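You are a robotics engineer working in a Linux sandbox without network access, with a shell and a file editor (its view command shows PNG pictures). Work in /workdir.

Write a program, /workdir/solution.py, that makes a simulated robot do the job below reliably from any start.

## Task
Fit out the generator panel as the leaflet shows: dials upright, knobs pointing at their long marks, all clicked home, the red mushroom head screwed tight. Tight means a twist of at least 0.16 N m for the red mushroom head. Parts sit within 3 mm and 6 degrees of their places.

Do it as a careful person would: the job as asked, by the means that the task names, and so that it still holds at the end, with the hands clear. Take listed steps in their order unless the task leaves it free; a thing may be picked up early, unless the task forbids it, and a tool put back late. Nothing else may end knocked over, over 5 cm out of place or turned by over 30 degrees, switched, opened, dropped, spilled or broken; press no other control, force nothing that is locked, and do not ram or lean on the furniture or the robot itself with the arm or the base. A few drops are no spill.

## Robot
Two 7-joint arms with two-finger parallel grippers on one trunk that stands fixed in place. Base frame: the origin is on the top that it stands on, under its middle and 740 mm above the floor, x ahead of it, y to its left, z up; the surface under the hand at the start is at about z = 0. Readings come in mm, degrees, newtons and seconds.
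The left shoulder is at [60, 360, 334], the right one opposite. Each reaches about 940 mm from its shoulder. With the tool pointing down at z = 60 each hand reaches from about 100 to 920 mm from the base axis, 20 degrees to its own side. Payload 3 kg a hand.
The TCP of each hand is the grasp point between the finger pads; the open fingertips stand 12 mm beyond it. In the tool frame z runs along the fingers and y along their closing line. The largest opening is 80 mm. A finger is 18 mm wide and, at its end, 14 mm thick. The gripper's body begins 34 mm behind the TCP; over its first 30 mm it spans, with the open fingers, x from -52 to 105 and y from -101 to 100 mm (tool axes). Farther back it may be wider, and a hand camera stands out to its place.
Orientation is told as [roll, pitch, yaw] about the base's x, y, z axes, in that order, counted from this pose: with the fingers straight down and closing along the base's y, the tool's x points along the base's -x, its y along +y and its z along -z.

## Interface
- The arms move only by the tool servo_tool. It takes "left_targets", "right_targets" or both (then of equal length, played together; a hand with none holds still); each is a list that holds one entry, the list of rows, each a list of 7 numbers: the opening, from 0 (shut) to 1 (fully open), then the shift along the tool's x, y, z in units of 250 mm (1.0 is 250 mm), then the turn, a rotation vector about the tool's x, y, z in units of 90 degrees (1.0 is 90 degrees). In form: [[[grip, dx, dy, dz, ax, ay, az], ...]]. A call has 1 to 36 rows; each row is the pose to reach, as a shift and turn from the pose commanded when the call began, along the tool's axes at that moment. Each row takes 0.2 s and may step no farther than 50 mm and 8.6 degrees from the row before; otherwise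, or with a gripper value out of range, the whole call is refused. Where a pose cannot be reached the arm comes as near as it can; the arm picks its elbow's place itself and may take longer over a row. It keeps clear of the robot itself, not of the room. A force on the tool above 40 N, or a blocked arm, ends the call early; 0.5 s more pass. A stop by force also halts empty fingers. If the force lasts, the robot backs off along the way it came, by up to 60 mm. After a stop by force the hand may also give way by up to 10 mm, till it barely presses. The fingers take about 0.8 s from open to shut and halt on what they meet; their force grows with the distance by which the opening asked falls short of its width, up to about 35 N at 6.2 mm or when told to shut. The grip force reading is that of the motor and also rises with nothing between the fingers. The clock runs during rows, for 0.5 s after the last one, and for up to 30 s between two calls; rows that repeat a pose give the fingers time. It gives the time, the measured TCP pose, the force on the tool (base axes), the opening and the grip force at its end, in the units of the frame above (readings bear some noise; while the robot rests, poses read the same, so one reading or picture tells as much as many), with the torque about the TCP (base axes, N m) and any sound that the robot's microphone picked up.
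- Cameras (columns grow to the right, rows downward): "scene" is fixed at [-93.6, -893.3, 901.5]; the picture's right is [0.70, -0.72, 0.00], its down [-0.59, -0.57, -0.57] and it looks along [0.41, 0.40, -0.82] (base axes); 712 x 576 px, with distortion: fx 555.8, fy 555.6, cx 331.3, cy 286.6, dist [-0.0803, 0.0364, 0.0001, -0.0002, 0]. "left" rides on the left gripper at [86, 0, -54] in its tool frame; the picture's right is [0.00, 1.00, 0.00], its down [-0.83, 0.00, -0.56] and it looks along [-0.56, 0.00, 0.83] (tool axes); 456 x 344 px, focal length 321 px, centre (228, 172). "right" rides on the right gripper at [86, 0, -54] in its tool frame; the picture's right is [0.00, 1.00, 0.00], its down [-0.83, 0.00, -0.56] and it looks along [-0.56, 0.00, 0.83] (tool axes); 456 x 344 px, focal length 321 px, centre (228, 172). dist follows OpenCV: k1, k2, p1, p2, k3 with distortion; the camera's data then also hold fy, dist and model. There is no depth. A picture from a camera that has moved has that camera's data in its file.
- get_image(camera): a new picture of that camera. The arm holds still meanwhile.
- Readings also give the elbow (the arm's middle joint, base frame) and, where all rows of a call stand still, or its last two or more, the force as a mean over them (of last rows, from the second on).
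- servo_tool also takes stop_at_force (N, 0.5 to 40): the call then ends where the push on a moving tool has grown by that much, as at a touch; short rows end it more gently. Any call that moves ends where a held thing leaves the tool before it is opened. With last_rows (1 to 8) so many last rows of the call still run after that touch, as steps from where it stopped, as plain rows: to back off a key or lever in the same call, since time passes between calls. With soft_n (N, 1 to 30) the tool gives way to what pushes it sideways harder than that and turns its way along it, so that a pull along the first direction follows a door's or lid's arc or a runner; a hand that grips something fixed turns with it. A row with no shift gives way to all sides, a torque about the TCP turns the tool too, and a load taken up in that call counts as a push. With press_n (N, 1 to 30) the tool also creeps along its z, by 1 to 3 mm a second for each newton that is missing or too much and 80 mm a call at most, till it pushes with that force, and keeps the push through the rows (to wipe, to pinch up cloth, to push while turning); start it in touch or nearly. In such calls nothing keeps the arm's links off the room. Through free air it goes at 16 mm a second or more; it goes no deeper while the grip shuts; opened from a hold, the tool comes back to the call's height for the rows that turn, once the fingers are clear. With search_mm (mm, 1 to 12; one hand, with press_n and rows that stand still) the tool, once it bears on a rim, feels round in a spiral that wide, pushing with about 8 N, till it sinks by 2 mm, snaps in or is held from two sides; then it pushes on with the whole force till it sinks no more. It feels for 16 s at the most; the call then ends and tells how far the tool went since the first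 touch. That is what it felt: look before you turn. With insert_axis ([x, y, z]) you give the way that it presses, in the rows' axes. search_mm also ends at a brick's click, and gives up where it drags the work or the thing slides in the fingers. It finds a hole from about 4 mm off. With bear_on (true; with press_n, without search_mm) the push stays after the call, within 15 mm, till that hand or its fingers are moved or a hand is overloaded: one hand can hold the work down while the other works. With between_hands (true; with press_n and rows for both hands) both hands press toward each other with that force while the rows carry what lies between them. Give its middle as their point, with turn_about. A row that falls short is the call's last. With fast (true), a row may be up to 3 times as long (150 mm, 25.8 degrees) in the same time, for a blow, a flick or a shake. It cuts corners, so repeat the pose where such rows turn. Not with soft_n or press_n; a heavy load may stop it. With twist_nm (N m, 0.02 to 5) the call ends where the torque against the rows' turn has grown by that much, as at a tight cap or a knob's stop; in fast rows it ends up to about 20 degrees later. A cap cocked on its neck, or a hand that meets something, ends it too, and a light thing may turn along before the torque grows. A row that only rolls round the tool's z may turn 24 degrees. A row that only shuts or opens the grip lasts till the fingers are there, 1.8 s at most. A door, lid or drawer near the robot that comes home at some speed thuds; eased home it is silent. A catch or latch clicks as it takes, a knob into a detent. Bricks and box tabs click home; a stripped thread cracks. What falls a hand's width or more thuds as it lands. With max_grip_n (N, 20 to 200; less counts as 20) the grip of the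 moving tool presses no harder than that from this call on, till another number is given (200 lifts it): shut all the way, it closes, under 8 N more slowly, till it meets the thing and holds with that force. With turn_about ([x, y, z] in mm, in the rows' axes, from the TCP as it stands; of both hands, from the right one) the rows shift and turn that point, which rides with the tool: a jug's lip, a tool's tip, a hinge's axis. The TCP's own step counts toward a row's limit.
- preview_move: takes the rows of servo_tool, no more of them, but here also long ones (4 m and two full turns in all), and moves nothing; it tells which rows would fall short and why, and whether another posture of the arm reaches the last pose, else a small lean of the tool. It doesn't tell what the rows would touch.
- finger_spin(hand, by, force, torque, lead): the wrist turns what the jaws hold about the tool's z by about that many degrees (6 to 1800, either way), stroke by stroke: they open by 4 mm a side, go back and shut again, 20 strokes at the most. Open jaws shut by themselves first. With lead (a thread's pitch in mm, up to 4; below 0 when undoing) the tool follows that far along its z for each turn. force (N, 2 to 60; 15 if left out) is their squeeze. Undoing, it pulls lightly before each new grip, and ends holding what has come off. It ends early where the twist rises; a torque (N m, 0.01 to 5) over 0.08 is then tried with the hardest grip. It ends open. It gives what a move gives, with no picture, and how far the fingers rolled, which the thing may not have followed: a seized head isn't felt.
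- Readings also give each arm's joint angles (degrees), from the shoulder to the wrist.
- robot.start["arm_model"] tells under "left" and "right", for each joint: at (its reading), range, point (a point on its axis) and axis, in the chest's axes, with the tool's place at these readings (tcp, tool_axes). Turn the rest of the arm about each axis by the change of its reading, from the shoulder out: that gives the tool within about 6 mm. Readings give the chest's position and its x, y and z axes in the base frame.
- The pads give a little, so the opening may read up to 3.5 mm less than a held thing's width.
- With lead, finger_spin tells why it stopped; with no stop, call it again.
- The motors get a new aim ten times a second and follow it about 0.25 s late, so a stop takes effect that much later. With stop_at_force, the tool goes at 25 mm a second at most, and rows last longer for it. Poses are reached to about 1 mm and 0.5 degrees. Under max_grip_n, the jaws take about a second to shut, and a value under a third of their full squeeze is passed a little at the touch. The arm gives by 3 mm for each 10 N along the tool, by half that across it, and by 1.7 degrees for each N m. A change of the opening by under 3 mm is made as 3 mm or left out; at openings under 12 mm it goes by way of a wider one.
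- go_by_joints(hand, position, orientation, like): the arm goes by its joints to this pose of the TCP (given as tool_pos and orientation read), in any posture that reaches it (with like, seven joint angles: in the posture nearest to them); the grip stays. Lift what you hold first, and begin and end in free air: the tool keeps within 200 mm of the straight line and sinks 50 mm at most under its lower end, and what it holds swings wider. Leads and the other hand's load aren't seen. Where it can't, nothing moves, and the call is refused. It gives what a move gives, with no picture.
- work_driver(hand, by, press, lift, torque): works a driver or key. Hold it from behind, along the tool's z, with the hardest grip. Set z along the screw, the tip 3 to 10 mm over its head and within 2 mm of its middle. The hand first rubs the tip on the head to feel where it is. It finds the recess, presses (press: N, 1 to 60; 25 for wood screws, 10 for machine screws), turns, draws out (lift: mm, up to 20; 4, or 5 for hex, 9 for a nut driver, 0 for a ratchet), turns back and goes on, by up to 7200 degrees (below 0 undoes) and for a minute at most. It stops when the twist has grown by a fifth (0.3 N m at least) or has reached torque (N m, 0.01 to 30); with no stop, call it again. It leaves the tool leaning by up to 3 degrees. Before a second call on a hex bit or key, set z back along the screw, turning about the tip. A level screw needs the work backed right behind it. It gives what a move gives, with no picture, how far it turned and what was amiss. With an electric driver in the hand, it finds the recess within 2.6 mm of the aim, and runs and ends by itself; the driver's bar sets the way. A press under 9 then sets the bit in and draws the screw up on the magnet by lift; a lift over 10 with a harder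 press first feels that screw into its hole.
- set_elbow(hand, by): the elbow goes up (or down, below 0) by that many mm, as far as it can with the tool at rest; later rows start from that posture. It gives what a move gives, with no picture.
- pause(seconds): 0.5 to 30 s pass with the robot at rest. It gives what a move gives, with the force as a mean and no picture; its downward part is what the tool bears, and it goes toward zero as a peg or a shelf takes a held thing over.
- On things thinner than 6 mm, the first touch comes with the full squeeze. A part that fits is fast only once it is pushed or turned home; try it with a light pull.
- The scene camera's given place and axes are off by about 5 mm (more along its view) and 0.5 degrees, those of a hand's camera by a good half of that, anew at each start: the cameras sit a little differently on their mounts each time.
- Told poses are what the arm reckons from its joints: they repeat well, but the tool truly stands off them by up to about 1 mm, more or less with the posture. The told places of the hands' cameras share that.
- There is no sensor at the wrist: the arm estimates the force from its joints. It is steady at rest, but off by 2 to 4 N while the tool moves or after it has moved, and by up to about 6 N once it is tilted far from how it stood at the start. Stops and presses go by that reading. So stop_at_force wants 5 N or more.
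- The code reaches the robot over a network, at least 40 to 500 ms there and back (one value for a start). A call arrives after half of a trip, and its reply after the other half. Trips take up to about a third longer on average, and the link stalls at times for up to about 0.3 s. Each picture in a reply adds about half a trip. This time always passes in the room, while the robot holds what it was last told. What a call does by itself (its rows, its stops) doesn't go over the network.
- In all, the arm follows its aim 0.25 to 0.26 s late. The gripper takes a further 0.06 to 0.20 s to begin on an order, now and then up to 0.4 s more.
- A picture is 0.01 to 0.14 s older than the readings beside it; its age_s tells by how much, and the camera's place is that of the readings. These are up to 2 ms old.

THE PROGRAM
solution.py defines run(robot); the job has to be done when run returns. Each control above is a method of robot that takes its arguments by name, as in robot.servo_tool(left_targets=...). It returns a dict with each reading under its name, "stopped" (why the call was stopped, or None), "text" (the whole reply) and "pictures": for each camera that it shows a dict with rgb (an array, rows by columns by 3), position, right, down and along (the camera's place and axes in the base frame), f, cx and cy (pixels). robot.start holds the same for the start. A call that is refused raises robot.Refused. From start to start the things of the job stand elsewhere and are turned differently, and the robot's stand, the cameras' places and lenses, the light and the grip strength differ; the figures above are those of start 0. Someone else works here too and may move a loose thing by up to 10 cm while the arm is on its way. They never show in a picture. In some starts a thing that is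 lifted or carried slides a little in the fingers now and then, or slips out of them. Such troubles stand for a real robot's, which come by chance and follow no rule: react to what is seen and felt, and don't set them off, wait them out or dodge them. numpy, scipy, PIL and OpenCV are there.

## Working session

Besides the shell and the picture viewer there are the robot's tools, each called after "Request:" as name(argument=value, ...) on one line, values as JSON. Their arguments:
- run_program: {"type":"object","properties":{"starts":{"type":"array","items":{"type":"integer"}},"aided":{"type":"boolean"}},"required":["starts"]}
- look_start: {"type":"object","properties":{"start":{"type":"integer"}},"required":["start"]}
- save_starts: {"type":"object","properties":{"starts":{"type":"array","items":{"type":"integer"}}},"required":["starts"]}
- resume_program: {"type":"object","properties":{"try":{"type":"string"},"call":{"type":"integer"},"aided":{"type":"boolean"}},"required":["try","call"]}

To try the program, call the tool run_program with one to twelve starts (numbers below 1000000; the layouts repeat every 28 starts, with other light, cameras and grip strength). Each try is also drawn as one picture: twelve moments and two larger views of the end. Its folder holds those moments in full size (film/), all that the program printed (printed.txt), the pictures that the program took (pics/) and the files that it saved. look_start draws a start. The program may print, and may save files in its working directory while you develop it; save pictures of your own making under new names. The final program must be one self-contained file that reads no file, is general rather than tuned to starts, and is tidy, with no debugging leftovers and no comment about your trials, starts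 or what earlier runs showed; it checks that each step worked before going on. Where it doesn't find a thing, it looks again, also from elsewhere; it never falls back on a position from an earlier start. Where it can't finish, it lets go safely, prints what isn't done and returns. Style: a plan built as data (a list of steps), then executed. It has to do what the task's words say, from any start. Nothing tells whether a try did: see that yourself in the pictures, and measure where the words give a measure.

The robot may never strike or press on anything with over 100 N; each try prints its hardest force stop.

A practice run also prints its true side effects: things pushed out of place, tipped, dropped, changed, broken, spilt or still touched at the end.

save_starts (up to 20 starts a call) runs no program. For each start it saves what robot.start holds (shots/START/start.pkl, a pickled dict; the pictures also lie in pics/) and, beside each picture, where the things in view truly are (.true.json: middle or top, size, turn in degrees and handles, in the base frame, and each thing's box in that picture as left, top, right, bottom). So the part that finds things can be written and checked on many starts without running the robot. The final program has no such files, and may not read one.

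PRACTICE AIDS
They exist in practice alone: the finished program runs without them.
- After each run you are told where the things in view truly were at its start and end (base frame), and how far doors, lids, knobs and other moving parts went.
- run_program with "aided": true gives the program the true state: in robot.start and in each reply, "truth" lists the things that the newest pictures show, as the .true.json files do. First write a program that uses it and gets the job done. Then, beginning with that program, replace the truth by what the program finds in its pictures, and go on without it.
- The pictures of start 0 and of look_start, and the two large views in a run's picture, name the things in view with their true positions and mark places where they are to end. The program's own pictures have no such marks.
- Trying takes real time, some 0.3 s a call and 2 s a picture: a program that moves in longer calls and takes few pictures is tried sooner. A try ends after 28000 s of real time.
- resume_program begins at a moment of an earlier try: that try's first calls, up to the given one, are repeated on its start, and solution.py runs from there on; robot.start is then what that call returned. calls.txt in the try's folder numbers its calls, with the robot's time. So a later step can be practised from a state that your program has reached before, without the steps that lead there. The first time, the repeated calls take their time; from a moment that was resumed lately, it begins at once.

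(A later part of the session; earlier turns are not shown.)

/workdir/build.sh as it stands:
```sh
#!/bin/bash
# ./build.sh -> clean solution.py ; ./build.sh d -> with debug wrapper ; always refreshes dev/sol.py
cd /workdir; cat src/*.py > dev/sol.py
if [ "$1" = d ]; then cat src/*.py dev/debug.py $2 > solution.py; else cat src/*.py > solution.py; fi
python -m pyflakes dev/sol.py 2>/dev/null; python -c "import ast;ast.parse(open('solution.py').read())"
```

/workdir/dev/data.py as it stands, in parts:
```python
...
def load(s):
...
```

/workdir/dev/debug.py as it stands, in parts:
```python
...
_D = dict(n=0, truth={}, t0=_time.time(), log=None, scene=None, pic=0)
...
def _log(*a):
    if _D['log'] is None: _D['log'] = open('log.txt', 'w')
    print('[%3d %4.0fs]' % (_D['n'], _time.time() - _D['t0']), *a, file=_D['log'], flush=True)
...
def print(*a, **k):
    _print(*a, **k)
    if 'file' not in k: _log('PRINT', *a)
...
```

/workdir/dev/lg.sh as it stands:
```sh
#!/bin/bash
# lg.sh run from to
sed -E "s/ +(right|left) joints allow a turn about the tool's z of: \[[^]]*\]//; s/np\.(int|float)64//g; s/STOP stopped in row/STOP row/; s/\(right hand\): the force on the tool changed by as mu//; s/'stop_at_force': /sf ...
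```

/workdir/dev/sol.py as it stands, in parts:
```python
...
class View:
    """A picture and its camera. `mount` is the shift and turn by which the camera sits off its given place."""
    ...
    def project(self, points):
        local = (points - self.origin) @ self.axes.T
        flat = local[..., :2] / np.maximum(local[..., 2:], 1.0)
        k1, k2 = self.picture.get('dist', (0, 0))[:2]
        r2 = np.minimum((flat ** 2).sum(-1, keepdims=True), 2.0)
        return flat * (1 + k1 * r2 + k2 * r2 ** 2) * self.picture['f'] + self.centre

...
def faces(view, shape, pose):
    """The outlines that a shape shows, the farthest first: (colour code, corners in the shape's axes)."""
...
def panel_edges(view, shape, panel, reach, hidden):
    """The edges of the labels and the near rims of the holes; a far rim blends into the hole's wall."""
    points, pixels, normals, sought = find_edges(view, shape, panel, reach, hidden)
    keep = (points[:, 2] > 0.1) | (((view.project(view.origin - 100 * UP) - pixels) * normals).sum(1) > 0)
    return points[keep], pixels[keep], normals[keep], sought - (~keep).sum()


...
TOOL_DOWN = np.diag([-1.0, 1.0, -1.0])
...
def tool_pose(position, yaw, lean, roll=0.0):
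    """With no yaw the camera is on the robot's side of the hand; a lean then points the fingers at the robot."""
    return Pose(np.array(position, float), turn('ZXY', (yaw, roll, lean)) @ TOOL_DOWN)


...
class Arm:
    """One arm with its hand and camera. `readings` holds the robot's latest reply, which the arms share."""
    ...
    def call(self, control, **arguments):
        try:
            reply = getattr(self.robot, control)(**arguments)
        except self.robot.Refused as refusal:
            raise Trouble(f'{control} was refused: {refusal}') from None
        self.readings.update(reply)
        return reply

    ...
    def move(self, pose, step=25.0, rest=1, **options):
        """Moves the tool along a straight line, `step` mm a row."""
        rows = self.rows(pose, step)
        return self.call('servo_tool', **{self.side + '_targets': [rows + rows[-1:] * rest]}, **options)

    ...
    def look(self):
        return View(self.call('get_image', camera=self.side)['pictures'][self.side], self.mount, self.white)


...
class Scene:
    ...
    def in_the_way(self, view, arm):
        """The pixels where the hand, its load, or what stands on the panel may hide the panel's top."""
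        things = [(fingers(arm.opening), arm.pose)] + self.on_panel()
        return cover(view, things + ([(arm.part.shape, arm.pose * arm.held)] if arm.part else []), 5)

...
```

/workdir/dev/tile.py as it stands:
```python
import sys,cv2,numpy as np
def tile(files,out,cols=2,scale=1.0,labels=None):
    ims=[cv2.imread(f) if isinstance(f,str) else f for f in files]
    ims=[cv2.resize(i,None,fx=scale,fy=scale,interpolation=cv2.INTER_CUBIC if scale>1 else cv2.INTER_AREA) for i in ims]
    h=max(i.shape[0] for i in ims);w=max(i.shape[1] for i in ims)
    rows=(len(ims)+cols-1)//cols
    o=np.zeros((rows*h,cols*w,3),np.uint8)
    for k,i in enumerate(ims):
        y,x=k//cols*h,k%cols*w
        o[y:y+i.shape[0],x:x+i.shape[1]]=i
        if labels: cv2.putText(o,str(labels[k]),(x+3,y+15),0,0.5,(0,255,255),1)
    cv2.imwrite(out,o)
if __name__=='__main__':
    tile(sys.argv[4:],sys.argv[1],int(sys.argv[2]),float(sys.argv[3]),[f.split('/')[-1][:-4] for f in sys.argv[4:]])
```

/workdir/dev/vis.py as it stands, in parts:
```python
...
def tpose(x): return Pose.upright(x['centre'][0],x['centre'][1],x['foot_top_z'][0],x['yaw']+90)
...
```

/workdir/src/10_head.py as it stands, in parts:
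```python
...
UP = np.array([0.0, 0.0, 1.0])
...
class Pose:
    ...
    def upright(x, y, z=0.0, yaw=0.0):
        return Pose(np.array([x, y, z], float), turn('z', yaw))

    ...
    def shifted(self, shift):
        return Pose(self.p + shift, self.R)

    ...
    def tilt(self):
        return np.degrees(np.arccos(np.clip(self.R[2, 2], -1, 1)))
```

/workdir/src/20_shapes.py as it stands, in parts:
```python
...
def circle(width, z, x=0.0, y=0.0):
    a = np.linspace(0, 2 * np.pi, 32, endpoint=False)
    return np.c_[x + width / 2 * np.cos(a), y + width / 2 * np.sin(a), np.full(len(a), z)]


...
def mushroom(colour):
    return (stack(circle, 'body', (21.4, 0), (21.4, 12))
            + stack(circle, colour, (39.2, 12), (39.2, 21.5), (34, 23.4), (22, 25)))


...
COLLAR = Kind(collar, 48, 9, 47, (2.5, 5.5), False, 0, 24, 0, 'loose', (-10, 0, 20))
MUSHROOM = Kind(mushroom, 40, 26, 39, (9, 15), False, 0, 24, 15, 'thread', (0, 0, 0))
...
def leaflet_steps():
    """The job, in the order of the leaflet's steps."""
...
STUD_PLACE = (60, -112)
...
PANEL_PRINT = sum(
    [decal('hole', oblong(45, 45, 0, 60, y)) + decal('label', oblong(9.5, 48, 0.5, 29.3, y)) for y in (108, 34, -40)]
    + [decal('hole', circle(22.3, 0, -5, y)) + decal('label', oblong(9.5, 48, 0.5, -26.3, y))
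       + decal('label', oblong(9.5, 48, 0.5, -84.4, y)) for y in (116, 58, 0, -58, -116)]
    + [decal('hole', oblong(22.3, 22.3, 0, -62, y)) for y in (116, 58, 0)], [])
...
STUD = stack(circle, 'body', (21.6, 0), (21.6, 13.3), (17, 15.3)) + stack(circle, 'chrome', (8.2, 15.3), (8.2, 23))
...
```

```bash
cd /workdir/dev; cat > rp.py <<'EOF'
"""replay helper: rebuild scene/arm/view from a debug pkl"""
from vis import *
import glob
ST=pickle.load(open('/workdir/shots/0/start.pkl','rb'))
class Rob:
    start=ST
def P_(x): return None if x is None else Pose(*x)
def rp(run,n):
    d=pickle.load(open(glob.glob(f'/workdir/runs/{run}*/p{n:03d}.pkl')[0],'rb')) if not isinstance(n,str) else pickle.load(open(n,'rb'))
    rd=dict(ST);arms=[Arm(Rob,k,rd) for k in('right','left')];sc=Scene(leaflet_steps(),arms)
    a=arms[d['side']=='left'];T=P_(d['pose'])
    rd[a.side+'_tool_pos']=T.p;rd[a.side+'_orientation']=Rotation.from_matrix(T.R@TOOL_DOWN).as_euler('xyz',degrees=True);rd[a.side+'_gripper_width']=d['opening']
    a.mount,a.white=d['mount'],d['white'];sc.panel=P_(d['panel']);sc.leaflet=P_(d['leaflet'])
    for p in sc.parts:
        p.pose,p.mounted,p.lost=P_(d['parts'][p.name][0]),*d['parts'][p.name][1:]
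        if p.name==d['part']: a.part=p;a.held=P_(d['held'])
    return sc,a,View(d['pic'],a.mount,a.white),d['truth']
def draw(view,things,k=2,gamma=.8,edges=None):
    im=cv2.resize(view.picture['rgb'][...,::-1],None,fx=k,fy=k,interpolation=cv2.INTER_CUBIC);im=(255*(im/255.)**gamma).astype(np.uint8)
    for shape,pose,col in things:
        for _,c in faces(view,shape,pose):
            cv2.polylines(im,[np.round(((view.project(pose(c))+.5)*k-.5)*16).astype(np.int32)],True,col,1,cv2.LINE_AA,4)
    if edges is not None:
        for u in (edges+.5)*k-.5: cv2.circle(im,tuple(u.round().astype(int)),1,(255,0,255),-1)
    return im
EOF
cat > /tmp/a.py <<'EOF'
from rp import *
ims=[]
for n in (22,20):
    sc,a,v,T=rp('019',n)
    e=panel_edges(v,PANEL_PRINT,sc.panel,3,sc.in_the_way(v,a))
    ims.append(draw(v,[(a.part.shape,a.pose*a.held,(0,255,0))],edges=e[1],k=1.7))
tile(ims,'/workdir/view/a.png',2)
EOF
PYTHONPATH=. python /tmp/a.py
```

```text
Traceback (most recent call last):
  File "/tmp/a.py", line 1, in <module>
    from rp import *
  File "/workdir/dev/rp.py", line 2, in <module>
    from vis import *
  File "/workdir/dev/vis.py", line 1, in <module>
    import pickle,numpy as np,cv2
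ModuleNotFoundError: No module named 'cv2'
```

View /workdir/view/a.png

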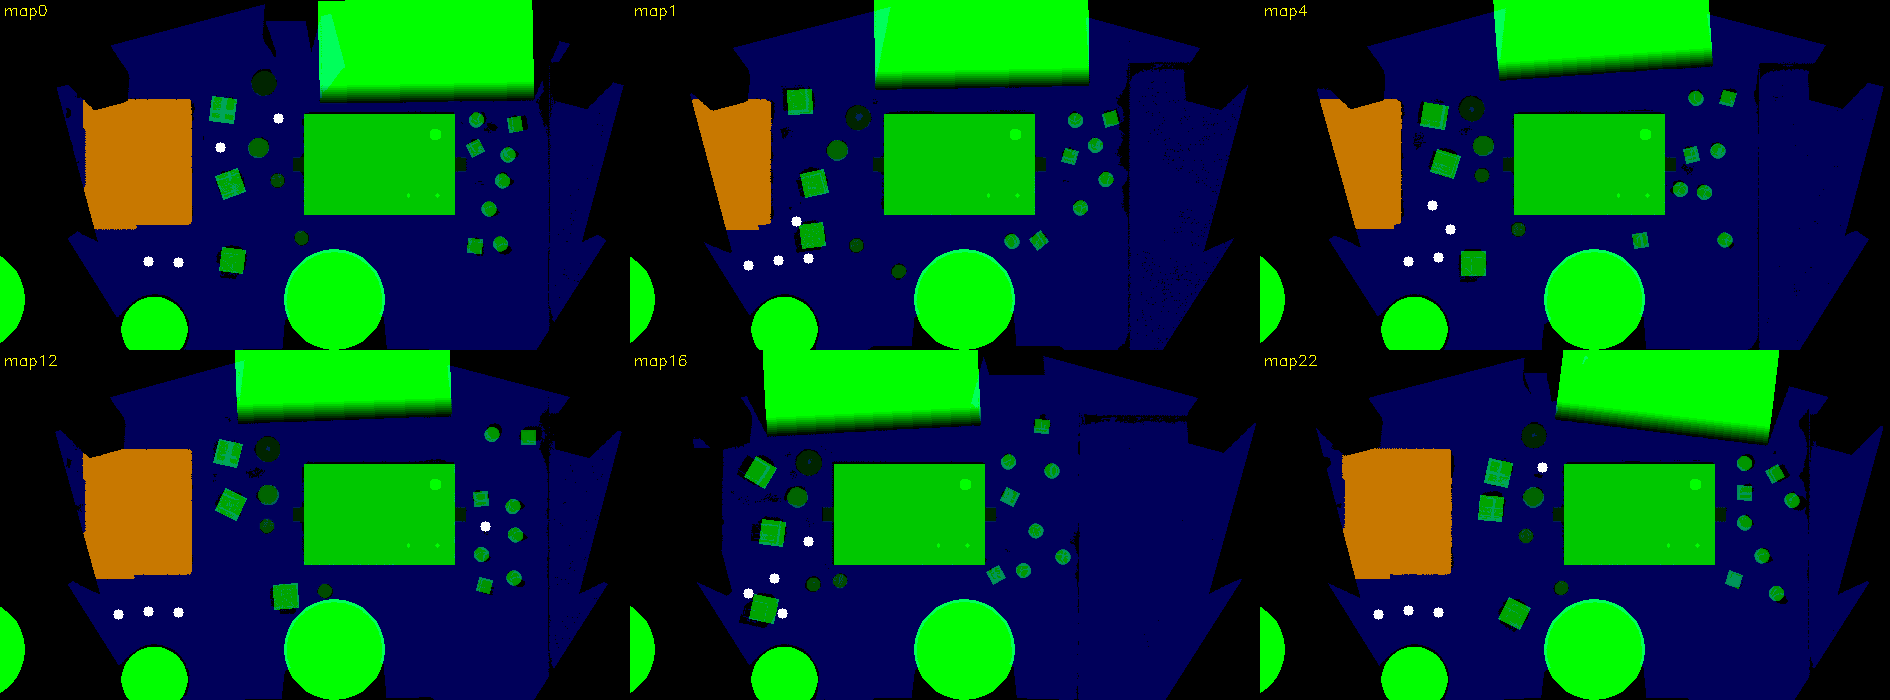

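```bash
cd /workdir/dev; cp /tmp/a.py a.py; python a.py
```

```text
(no output)
```

View /workdir/view/a.png

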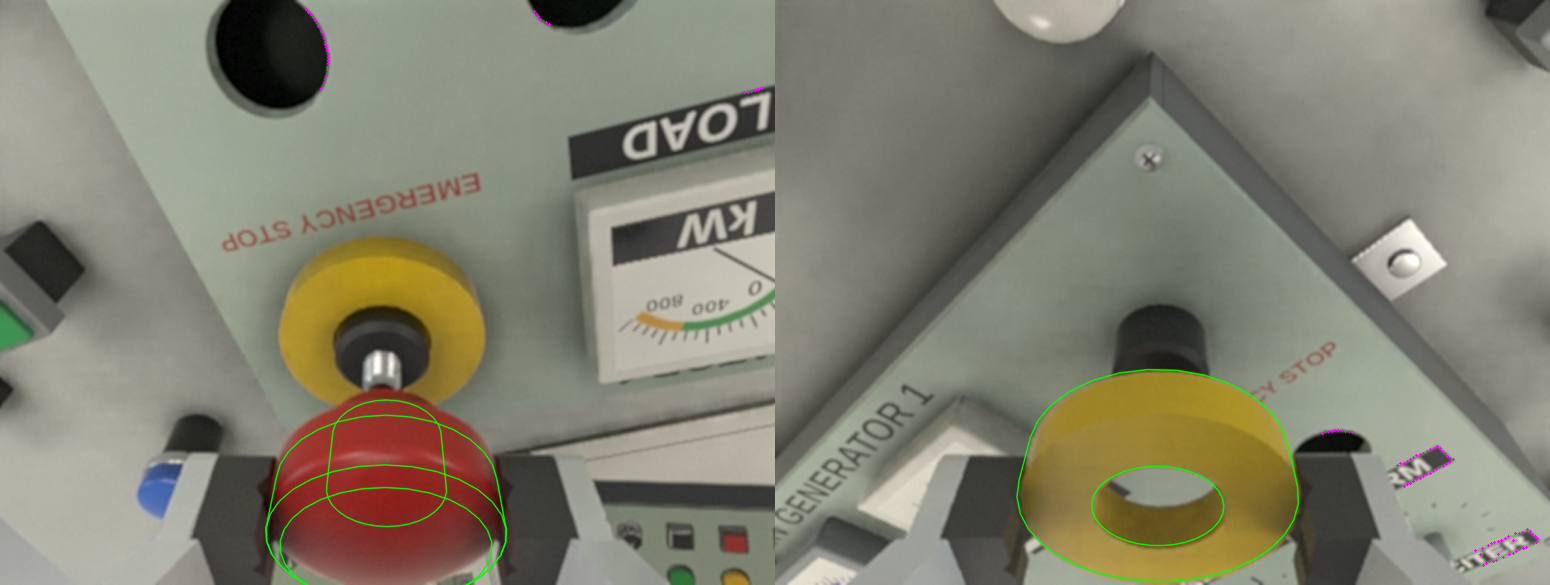

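```bash
cd /workdir/dev; ./lg.sh 019 | grep -B2 load_seen | grep PIC | awk '{print $NF}' | tr '\n' ' '; cat > a.py <<'EOF'
from rp import *
import re,subprocess
ims=[];lab=[]
for f in sorted(glob.glob('/workdir/runs/019*/p*.pkl')):
    n=int(f[-7:-4]);sc,a,v,T=rp('019',n)
    if a.part is None or a.part.kind in(COLLAR,MUSHROOM): continue
    k=2.2;im=draw(v,[(a.part.shape,a.pose*a.held,(0,255,0))],k=k)
    ims.append(im[int(150*k):,int(128*k):int(328*k)]);lab.append(f'{n} {a.part.name}')
tile(ims[:12],'/workdir/view/a.png',4,labels=lab)
EOF
python a.py
```

```text
p014 p016 p018 p020 p022 p168 p170 p172 p174 p176 p178 p180 p182 p189 p191 
```

View /workdir/view/a.png

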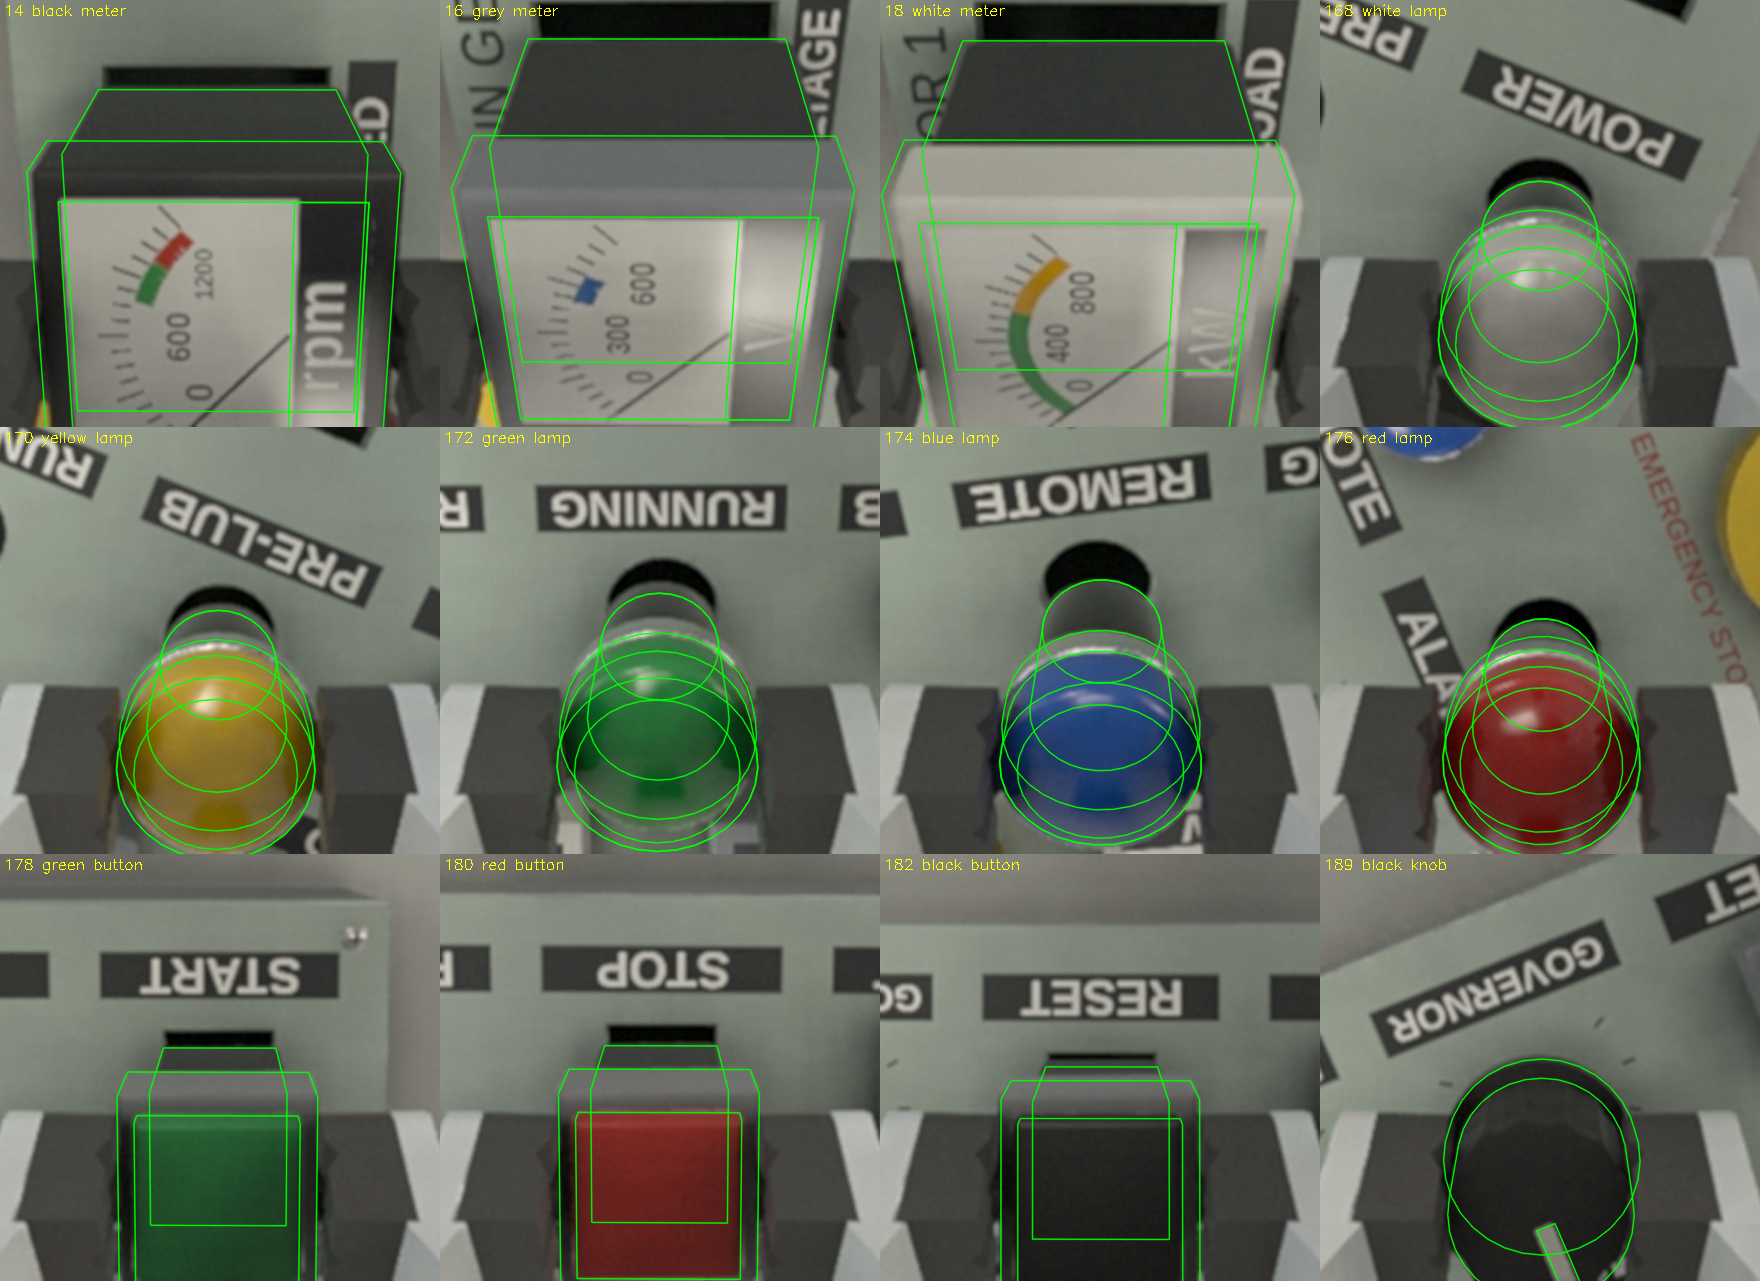

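```bash
cd /workdir; cat > dev/e1.py <<'EOF'

_ST = None
def run(robot):
    rd = dict(robot.start)
    print('keys', [k for k in rd if 'model' in k or 'chest' in k])
    sc = Scene(leaflet_steps(), [Arm(robot, s, rd) for s in ('right', 'left')]); _D['scene'] = sc
    a, l = sc.arms; a.asked = 0
    def roll(deg, **o):
        n = int(np.ceil(abs(deg) / 20))
        return a.call('servo_tool', right_targets=[[[0, 0, 0, 0, 0, 0, deg * k / n / 90] for k in range(1, n + 1)]], **o)
    def tr():
        a.look(); t = _D['truth'].get('red mushroom head'); _log('TRUTH', t and (t['centre'], t['tilt'], t['foot_top_z']))
    tr()
    for dx, dy in ((3, 0), (0, -2), (-1.5, 0), (0, 0)):
        _log('---- offset', dx, dy)
        T = tool_pose([390.25 + dx - 0.2, -461.3 + dy, 101], 40, 0)
        a.move(T.shifted(UP * 10)); a.move(T, step=4)
        a.move(T.shifted(-UP * 12), step=1, rest=0, stop_at_force=7); tr()
        for k in range(3): roll(70, press_n=6)
        tr()
        r = a.move(a.pose.shifted(UP * 5), step=0.7, rest=0, stop_at_force=7)
        if r['stopped']:
            a.move(a.pose.shifted(-UP * 1)); roll(-260)
            r = a.move(a.pose.shifted(UP * 8), step=0.7, rest=0, stop_at_force=7)
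            if r['stopped']: break
        tr()
    l.look()
    l.move(tool_pose([450, 330, 560], 60, -20), step=40); l.look()
EOF
./build.sh d dev/e1.py
```

```text
(no output)
```

Request:
resume_program(try="019_start3", call=133, aided=true)

```text
start 3: the program ran to its end; ended at 320 s after 53 calls; force stops 0; side effects: gp mushroom is still touched; picture: runs/020_start3/film.png
truly, at the start (base frame, mm): yellow stop collar middle [433.0, -156.0, 5.0], turned -101.0 degrees; black panel meter middle [118.0, -129.0, 21.0], turned -82.0 degrees; grey panel meter middle [516.0, -98.0, 21.0], turned -104.0 degrees; white panel meter middle [397.0, -66.0, 21.0], turned -92.0 degrees; white pilot lamp middle [459.0, -503.0, 19.0], turned -104.0 degrees; yellow pilot lamp middle [264.0, -546.0, 19.0], turned -85.0 degrees; green pilot lamp middle [187.0, -631.0, 19.0], turned -97.0 degrees; blue pilot lamp middle [463.0, -563.0, 19.0], turned -105.0 degrees; red pilot lamp middle [262.0, -599.0, 19.0], turned -118.0 degrees; square green pushbutton middle [370.0, -576.0, 19.0], turned -81.0 degrees; square red pushbutton middle [413.0, -636.0, 19.0], turned -79.0 degrees; square black pushbutton middle [173.0, -508.0, 19.0], turned -109.0 degrees; black pointer knob middle [185.0, -216.0, 10.0], turned -78.0 degrees; blue pointer knob middle [317.0, -71.0, 10.0], turned -70.0 degrees; red mushroom head middle [354.0, -135.0, 13.0], turned -101.0 degrees; teal caddy middle [333.0, 125.0, 14.0], turned -90.0 degrees
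truly, at the end (base frame, mm): yellow stop collar middle [390.0, -462.0, 55.0], turned -62.0 degrees; grey panel meter middle [390.0, -316.0, 41.0], turned -90.0 degrees; white panel meter middle [390.0, -390.0, 41.0], turned -90.0 degrees; white pilot lamp middle [459.0, -503.0, 19.0], turned -104.0 degrees; yellow pilot lamp middle [264.0, -546.0, 19.0], turned -85.0 degrees; green pilot lamp middle [187.0, -631.0, 19.0], turned -97.0 degrees; blue pilot lamp middle [463.0, -563.0, 19.0], turned -105.0 degrees; red pilot lamp middle [262.0, -599.0, 19.0], turned -118.0 degrees; square green pushbutton middle [370.0, -576.0, 19.0], turned -81.0 degrees; square red pushbutton middle [413.0, -636.0, 19.0], turned -79.0 degrees; square black pushbutton middle [173.0, -508.0, 19.0], turned -109.0 degrees; black pointer knob middle [185.0, -216.0, 10.0], turned -78.0 degrees; blue pointer knob middle [317.0, -71.0, 10.0], turned -70.0 degrees; red mushroom head middle [390.0, -462.0, 89.0], turned -45.0 degrees; leaflet middle [601.0, -384.0, 133.0], turned -87.0 degrees
keys ['chest position', 'chest axes', 'arm_model']
```

```bash
cd /workdir; dev/lg.sh 020 0 999 200 | grep -v PIC; cd dev; python - <<'EOF'
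from rp import *
fs=sorted(glob.glob('/workdir/runs/020*/p*.pkl'))[-2:]
tile([pickle.load(open(f,'rb'))['pic']['rgb'][...,::-1].copy() for f in fs],'/workdir/view/a.png',2,1.3)
EOF
```

```text
[  0  311s] PRINT keys ['chest position', 'chest axes', 'arm_model']
[  1  312s] TRUTH ([392.0, -461.0, 96.0], 0, [83.0, 109.0])
[  1  312s] ---- offset 3 0
[  2  317s]    r servo [ 392.6 -461.2  111.6] y39.9 l-0.3 r0.3 w38.4 F [ 1.5 -1.8 -1.5]   
[  3  319s]    r servo [ 393.2 -461.5  100.3] y40.3 l0.2 r0.1 w38.4 F [-0.1 -0.5 -0.5]   
[  4  322s]    r servo [ 393.7 -461.5   97.3] y40.3 l0.2 r0.1 w38.4 F [ 0.3  0.  -0.7] {sf(7)} STOP row 6 c 
[  5  324s] TRUTH ([394.0, -461.0, 87.0], 0, [74.0, 100.0])
[  6  327s]    r servo [ 393.3 -461.6   97.3] y-29.9 l-0.2 r0.0 w38.4 F [-1.5 -0.4  5.2] {'press_n': (6)}  
[  7  331s]    r servo [ 393.3 -461.6   97.3] y-100.1 l-0.4 r0.3 w38.4 F [ 1.2 -0.1  4. ] {'press_n': (6)}  
[  8  334s]    r servo [ 393.1 -462.3   97.2] y-135.6 l-0.1 r0.4 w38.4 F [-0.2 -0.8  3.9] {'press_n': (6)}  right hand out of reach, approached as far as the arm can: row 3 (row 3: joint 7 at its end 
[  9  335s] TRUTH ([392.0, -463.0, 87.0], 0, [74.0, 100.0])
[ 10  339s]    r servo [ 392.6 -461.1   99.5] y-135.5 l-0.1 r0.3 w38.4 F [ 0.1 -0.6 -0.9] {sf(7)}  
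[ 11  340s] TRUTH ([392.0, -462.0, 89.0], 0, [76.0, 102.0])
[ 11  340s] ---- offset 0 -2
[ 12  350s]    r servo [ 390.1 -463.2  111.5] y39.4 l0.1 r0.3 w38.4 F [ 0.5 -0.9 -1. ]   
[ 13  353s]    r servo [ 390.3 -463.2  100.6] y40.3 l-0.1 r-0.1 w38.4 F [ 0.  -0.7 -0.8]   
[ 14  357s]    r servo [ 390.4 -462.9   96.9] y40.3 l-0.2 r-0.1 w38.4 F [-0.3 -0.4  0.4] {sf(7)} STOP row 8 c 
[ 15  358s] TRUTH ([391.0, -463.0, 86.0], 0, [73.0, 99.0])
[ 16  361s]    r servo [ 389.4 -461.2   92.7] y-29.8 l0.1 r-0.0 w38.4 F [ 0.5 10.4 -1. ] {'press_n': (6)}  
[ 17  364s]    r servo [ 390.5 -460.5   92.4] y-99.6 l0.3 r0.1 w38.4 F [ 3.8 11.6  2.2] {'press_n': (6)}  
[ 18  366s]    r servo [ 391.1 -461.2   92.4] y-136.2 l0.3 r0.0 w38.4 F [ 1.7 10.8  6.4] {'press_n': (6)}  right hand out of reach, approached as far as the arm can: row 3 (row 3: joint 7 at its end (
[ 19  367s] TRUTH ([390.0, -462.0, 81.0], 0, [69.0, 94.0])
[ 20  370s]    r servo [ 391.  -461.2   92.4] y-136.3 l0.4 r-0.1 w38.4 F [ 3.5  7.5 -0.9] {sf(7)} STOP row 4 c 
[ 21  372s]    r servo [ 391.  -461.3   92.4] y-136.2 l0.4 r-0.2 w38.4 F [3.3 9.6 2.5]   
[ 22  378s]    r servo [ 390.8 -462.8   92.8] y123.5 l0.0 r-0.2 w38.4 F [0.6 3.  1.7]   
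[ 23  383s]    r servo [ 390.4 -463.5   99.2] y123.5 l0.1 r-0.1 w38.4 F [-1.2 -0.5 -1. ] {sf(7)}  
[ 24  384s] TRUTH ([390.0, -463.0, 88.0], 0, [75.0, 101.0])
[ 24  384s] ---- offset -1.5 0
[ 25  391s]    r servo [ 388.  -461.8  111.3] y39.8 l0.0 r-0.1 w38.4 F [ 0.5 -0.7 -1. ]   
[ 26  393s]    r servo [ 388.4 -460.7  100.9] y39.9 l0.0 r-0.1 w38.4 F [ 0.7 -0.6 -1.2]   
[ 27  396s]    r servo [ 388.7 -461.1   97.5] y40.3 l0.1 r-0.1 w38.4 F [ 0.  -0.3  0.2] {sf(7)} STOP row 6 c 
[ 28  397s] TRUTH ([389.0, -461.0, 87.0], 0, [74.0, 100.0])
[ 29  400s]    r servo [ 389.5 -461.1   92.9] y-30.1 l0.0 r-0.1 w38.4 F [ 3.  -0.6  4.6] {'press_n': (6)}  
[ 30  403s]    r servo [ 390.5 -460.5   92.6] y-99.9 l0.1 r0.0 w38.4 F [6.5 2.5 5.2] {'press_n': (6)}  
[ 31  405s]    r servo [ 391.1 -460.9   92.4] y-136.5 l0.2 r0.0 w38.4 F [5.8 1.9 6.8] {'press_n': (6)}  right hand out of reach, approached as far as the arm can: row 3 (row 3: joint 7 at its end (1 i
[ 32  407s] TRUTH ([390.0, -462.0, 81.0], 0, [69.0, 94.0])
[ 33  410s]    r servo [ 391.1 -460.9   92.4] y-136.8 l0.2 r0.0 w38.4 F [ 4.6 -1.1 -1. ] {sf(7)} STOP row 5 c 
[ 34  412s]    r servo [ 391.1 -460.9   92.4] y-136.7 l0.2 r0.0 w38.4 F [6.3 0.6 1.5]   
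[ 35  418s]    r servo [ 389.3 -460.7   91.2] y123.4 l-0.3 r0.0 w38.4 F [ 2.6  0.2 -0.8]   
[ 36  423s]    r servo [ 388.8 -461.1   99.3] y123.6 l-0.3 r0.1 w38.4 F [-0.2 -1.1 -0.9] {sf(7)}  
[ 37  424s] TRUTH ([389.0, -462.0, 90.0], 0, [77.0, 103.0])
[ 37  424s] ---- offset 0 0
[ 38  430s]    r servo [ 390.  -461.3  110.8] y40.2 l-0.2 r0.1 w38.4 F [-0.6 -2.3 -1.1]   
[ 39  433s]    r servo [ 390.  -461.4  101.5] y39.7 l0.2 r-0.2 w38.4 F [-0.3 -0.1 -0.1]   
[ 40  436s]    r servo [ 390.1 -461.4   96.5] y39.7 l0.2 r-0.2 w38.4 F [-0.3 -0.5 -0.2] {sf(7)} STOP row 9 c 
[ 41  437s] TRUTH ([389.0, -463.0, 87.0], 1, [74.0, 100.0])
[ 42  441s]    r servo [ 391.3 -462.2   91.6] y-30.2 l-0.5 r0.0 w38.4 F [ 4.9 -1.3 -1.3] {'press_n': (6)}  
[ 43  444s]    r servo [ 390.6 -462.6   91.3] y-100.2 l-0.2 r0.1 w38.4 F [ 0.9 -4.5  6.2] {'press_n': (6)}  
[ 44  447s]    r servo [ 389.7 -462.3   91.4] y-136.2 l-0.1 r0.1 w38.4 F [-2.3 -4.2  5.9] {'press_n': (6)}  right hand out of reach, approached as far as the arm can: row 3 (row 3: joint 7 at its end 
[ 45  448s] TRUTH ([390.0, -462.0, 81.0], 0, [69.0, 94.0])
[ 46  451s]    r servo [ 389.7 -462.3   91.4] y-136.2 l-0.1 r0.1 w38.4 F [ 0.9 -0.3 -0.5] {sf(7)} STOP row 7 c 
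[ 47  452s]    r servo [ 389.7 -462.3   91.4] y-136.2 l-0.1 r0.1 w38.4 F [-1.4 -4.5  2.4]   
[ 48  458s]    r servo [ 389.8 -461.2   91.6] y124.3 l0.0 r-0.1 w38.4 F [ 0.5 -0.3  3.5]   
[ 49  463s]    r servo [ 389.7 -460.9   98.6] y124.1 l0.0 r-0.1 w38.4 F [-0.2  1.2 -0.1] {sf(7)}  
[ 50  464s] TRUTH ([390.0, -462.0, 89.0], 0, [76.0, 102.0])
[ 52  470s]    l servo [450.4 329.9 560.1] y60.2 l-20.2 r0.0 w80.0 F [ 1.2  0.4 -1. ]   
```

View /workdir/view/a.png

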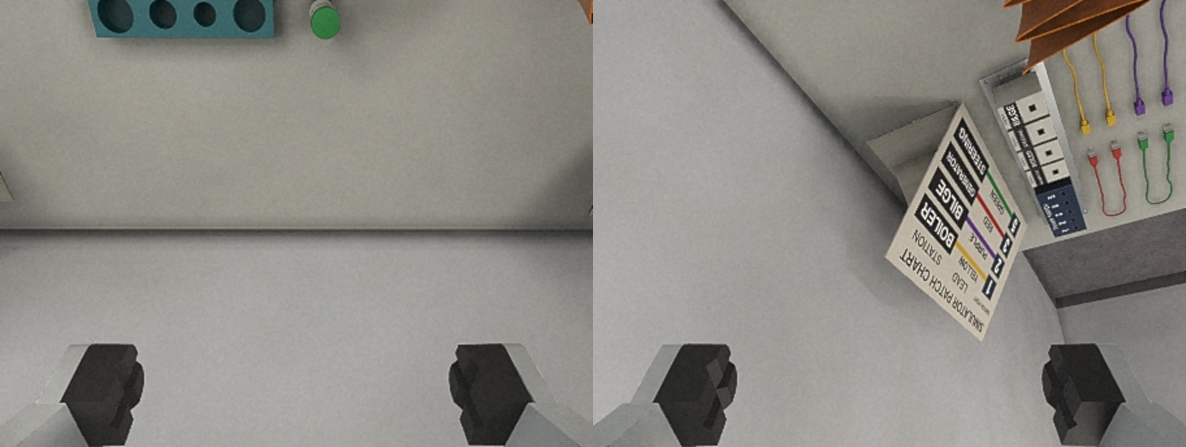

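```bash
cd /workdir/dev
cat > a.py <<'EOF'
from rp import *
ims=[]
def crop(v,things,c,half=60,k=3.6):
    im=draw(v,things,k=k);u=(v.project(np.array(c,float))*k).astype(int);h=int(half*k)
    im=cv2.copyMakeBorder(im,h,h,h,h,0);return im[u[1]:u[1]+2*h,u[0]:u[0]+2*h]
sc,a,v,T=rp('019',21);m=sc.parts[4];P=tpose(T[TN[m.name]]);ims.append(crop(v,[(m.shape,P,(0,255,0))],P.p+[0,0,12]));ims.append(crop(v,[],P.p+[0,0,12]))
sc,a,v,T=rp('019',19);P=tpose(T[TN[m.name]]);ims.append(crop(v,[(m.shape,P,(0,255,0))],P.p+[0,0,12]))
sc,a,v,T=rp('019',22);P=sc.panel*Pose.upright(*STUD_PLACE);ims.append(crop(v,[(STUD,P,(0,255,0))],P.p+[0,0,12]))
tile(ims,'/workdir/view/a.png',4)
EOF
python a.py
```

```text
(no output)
```

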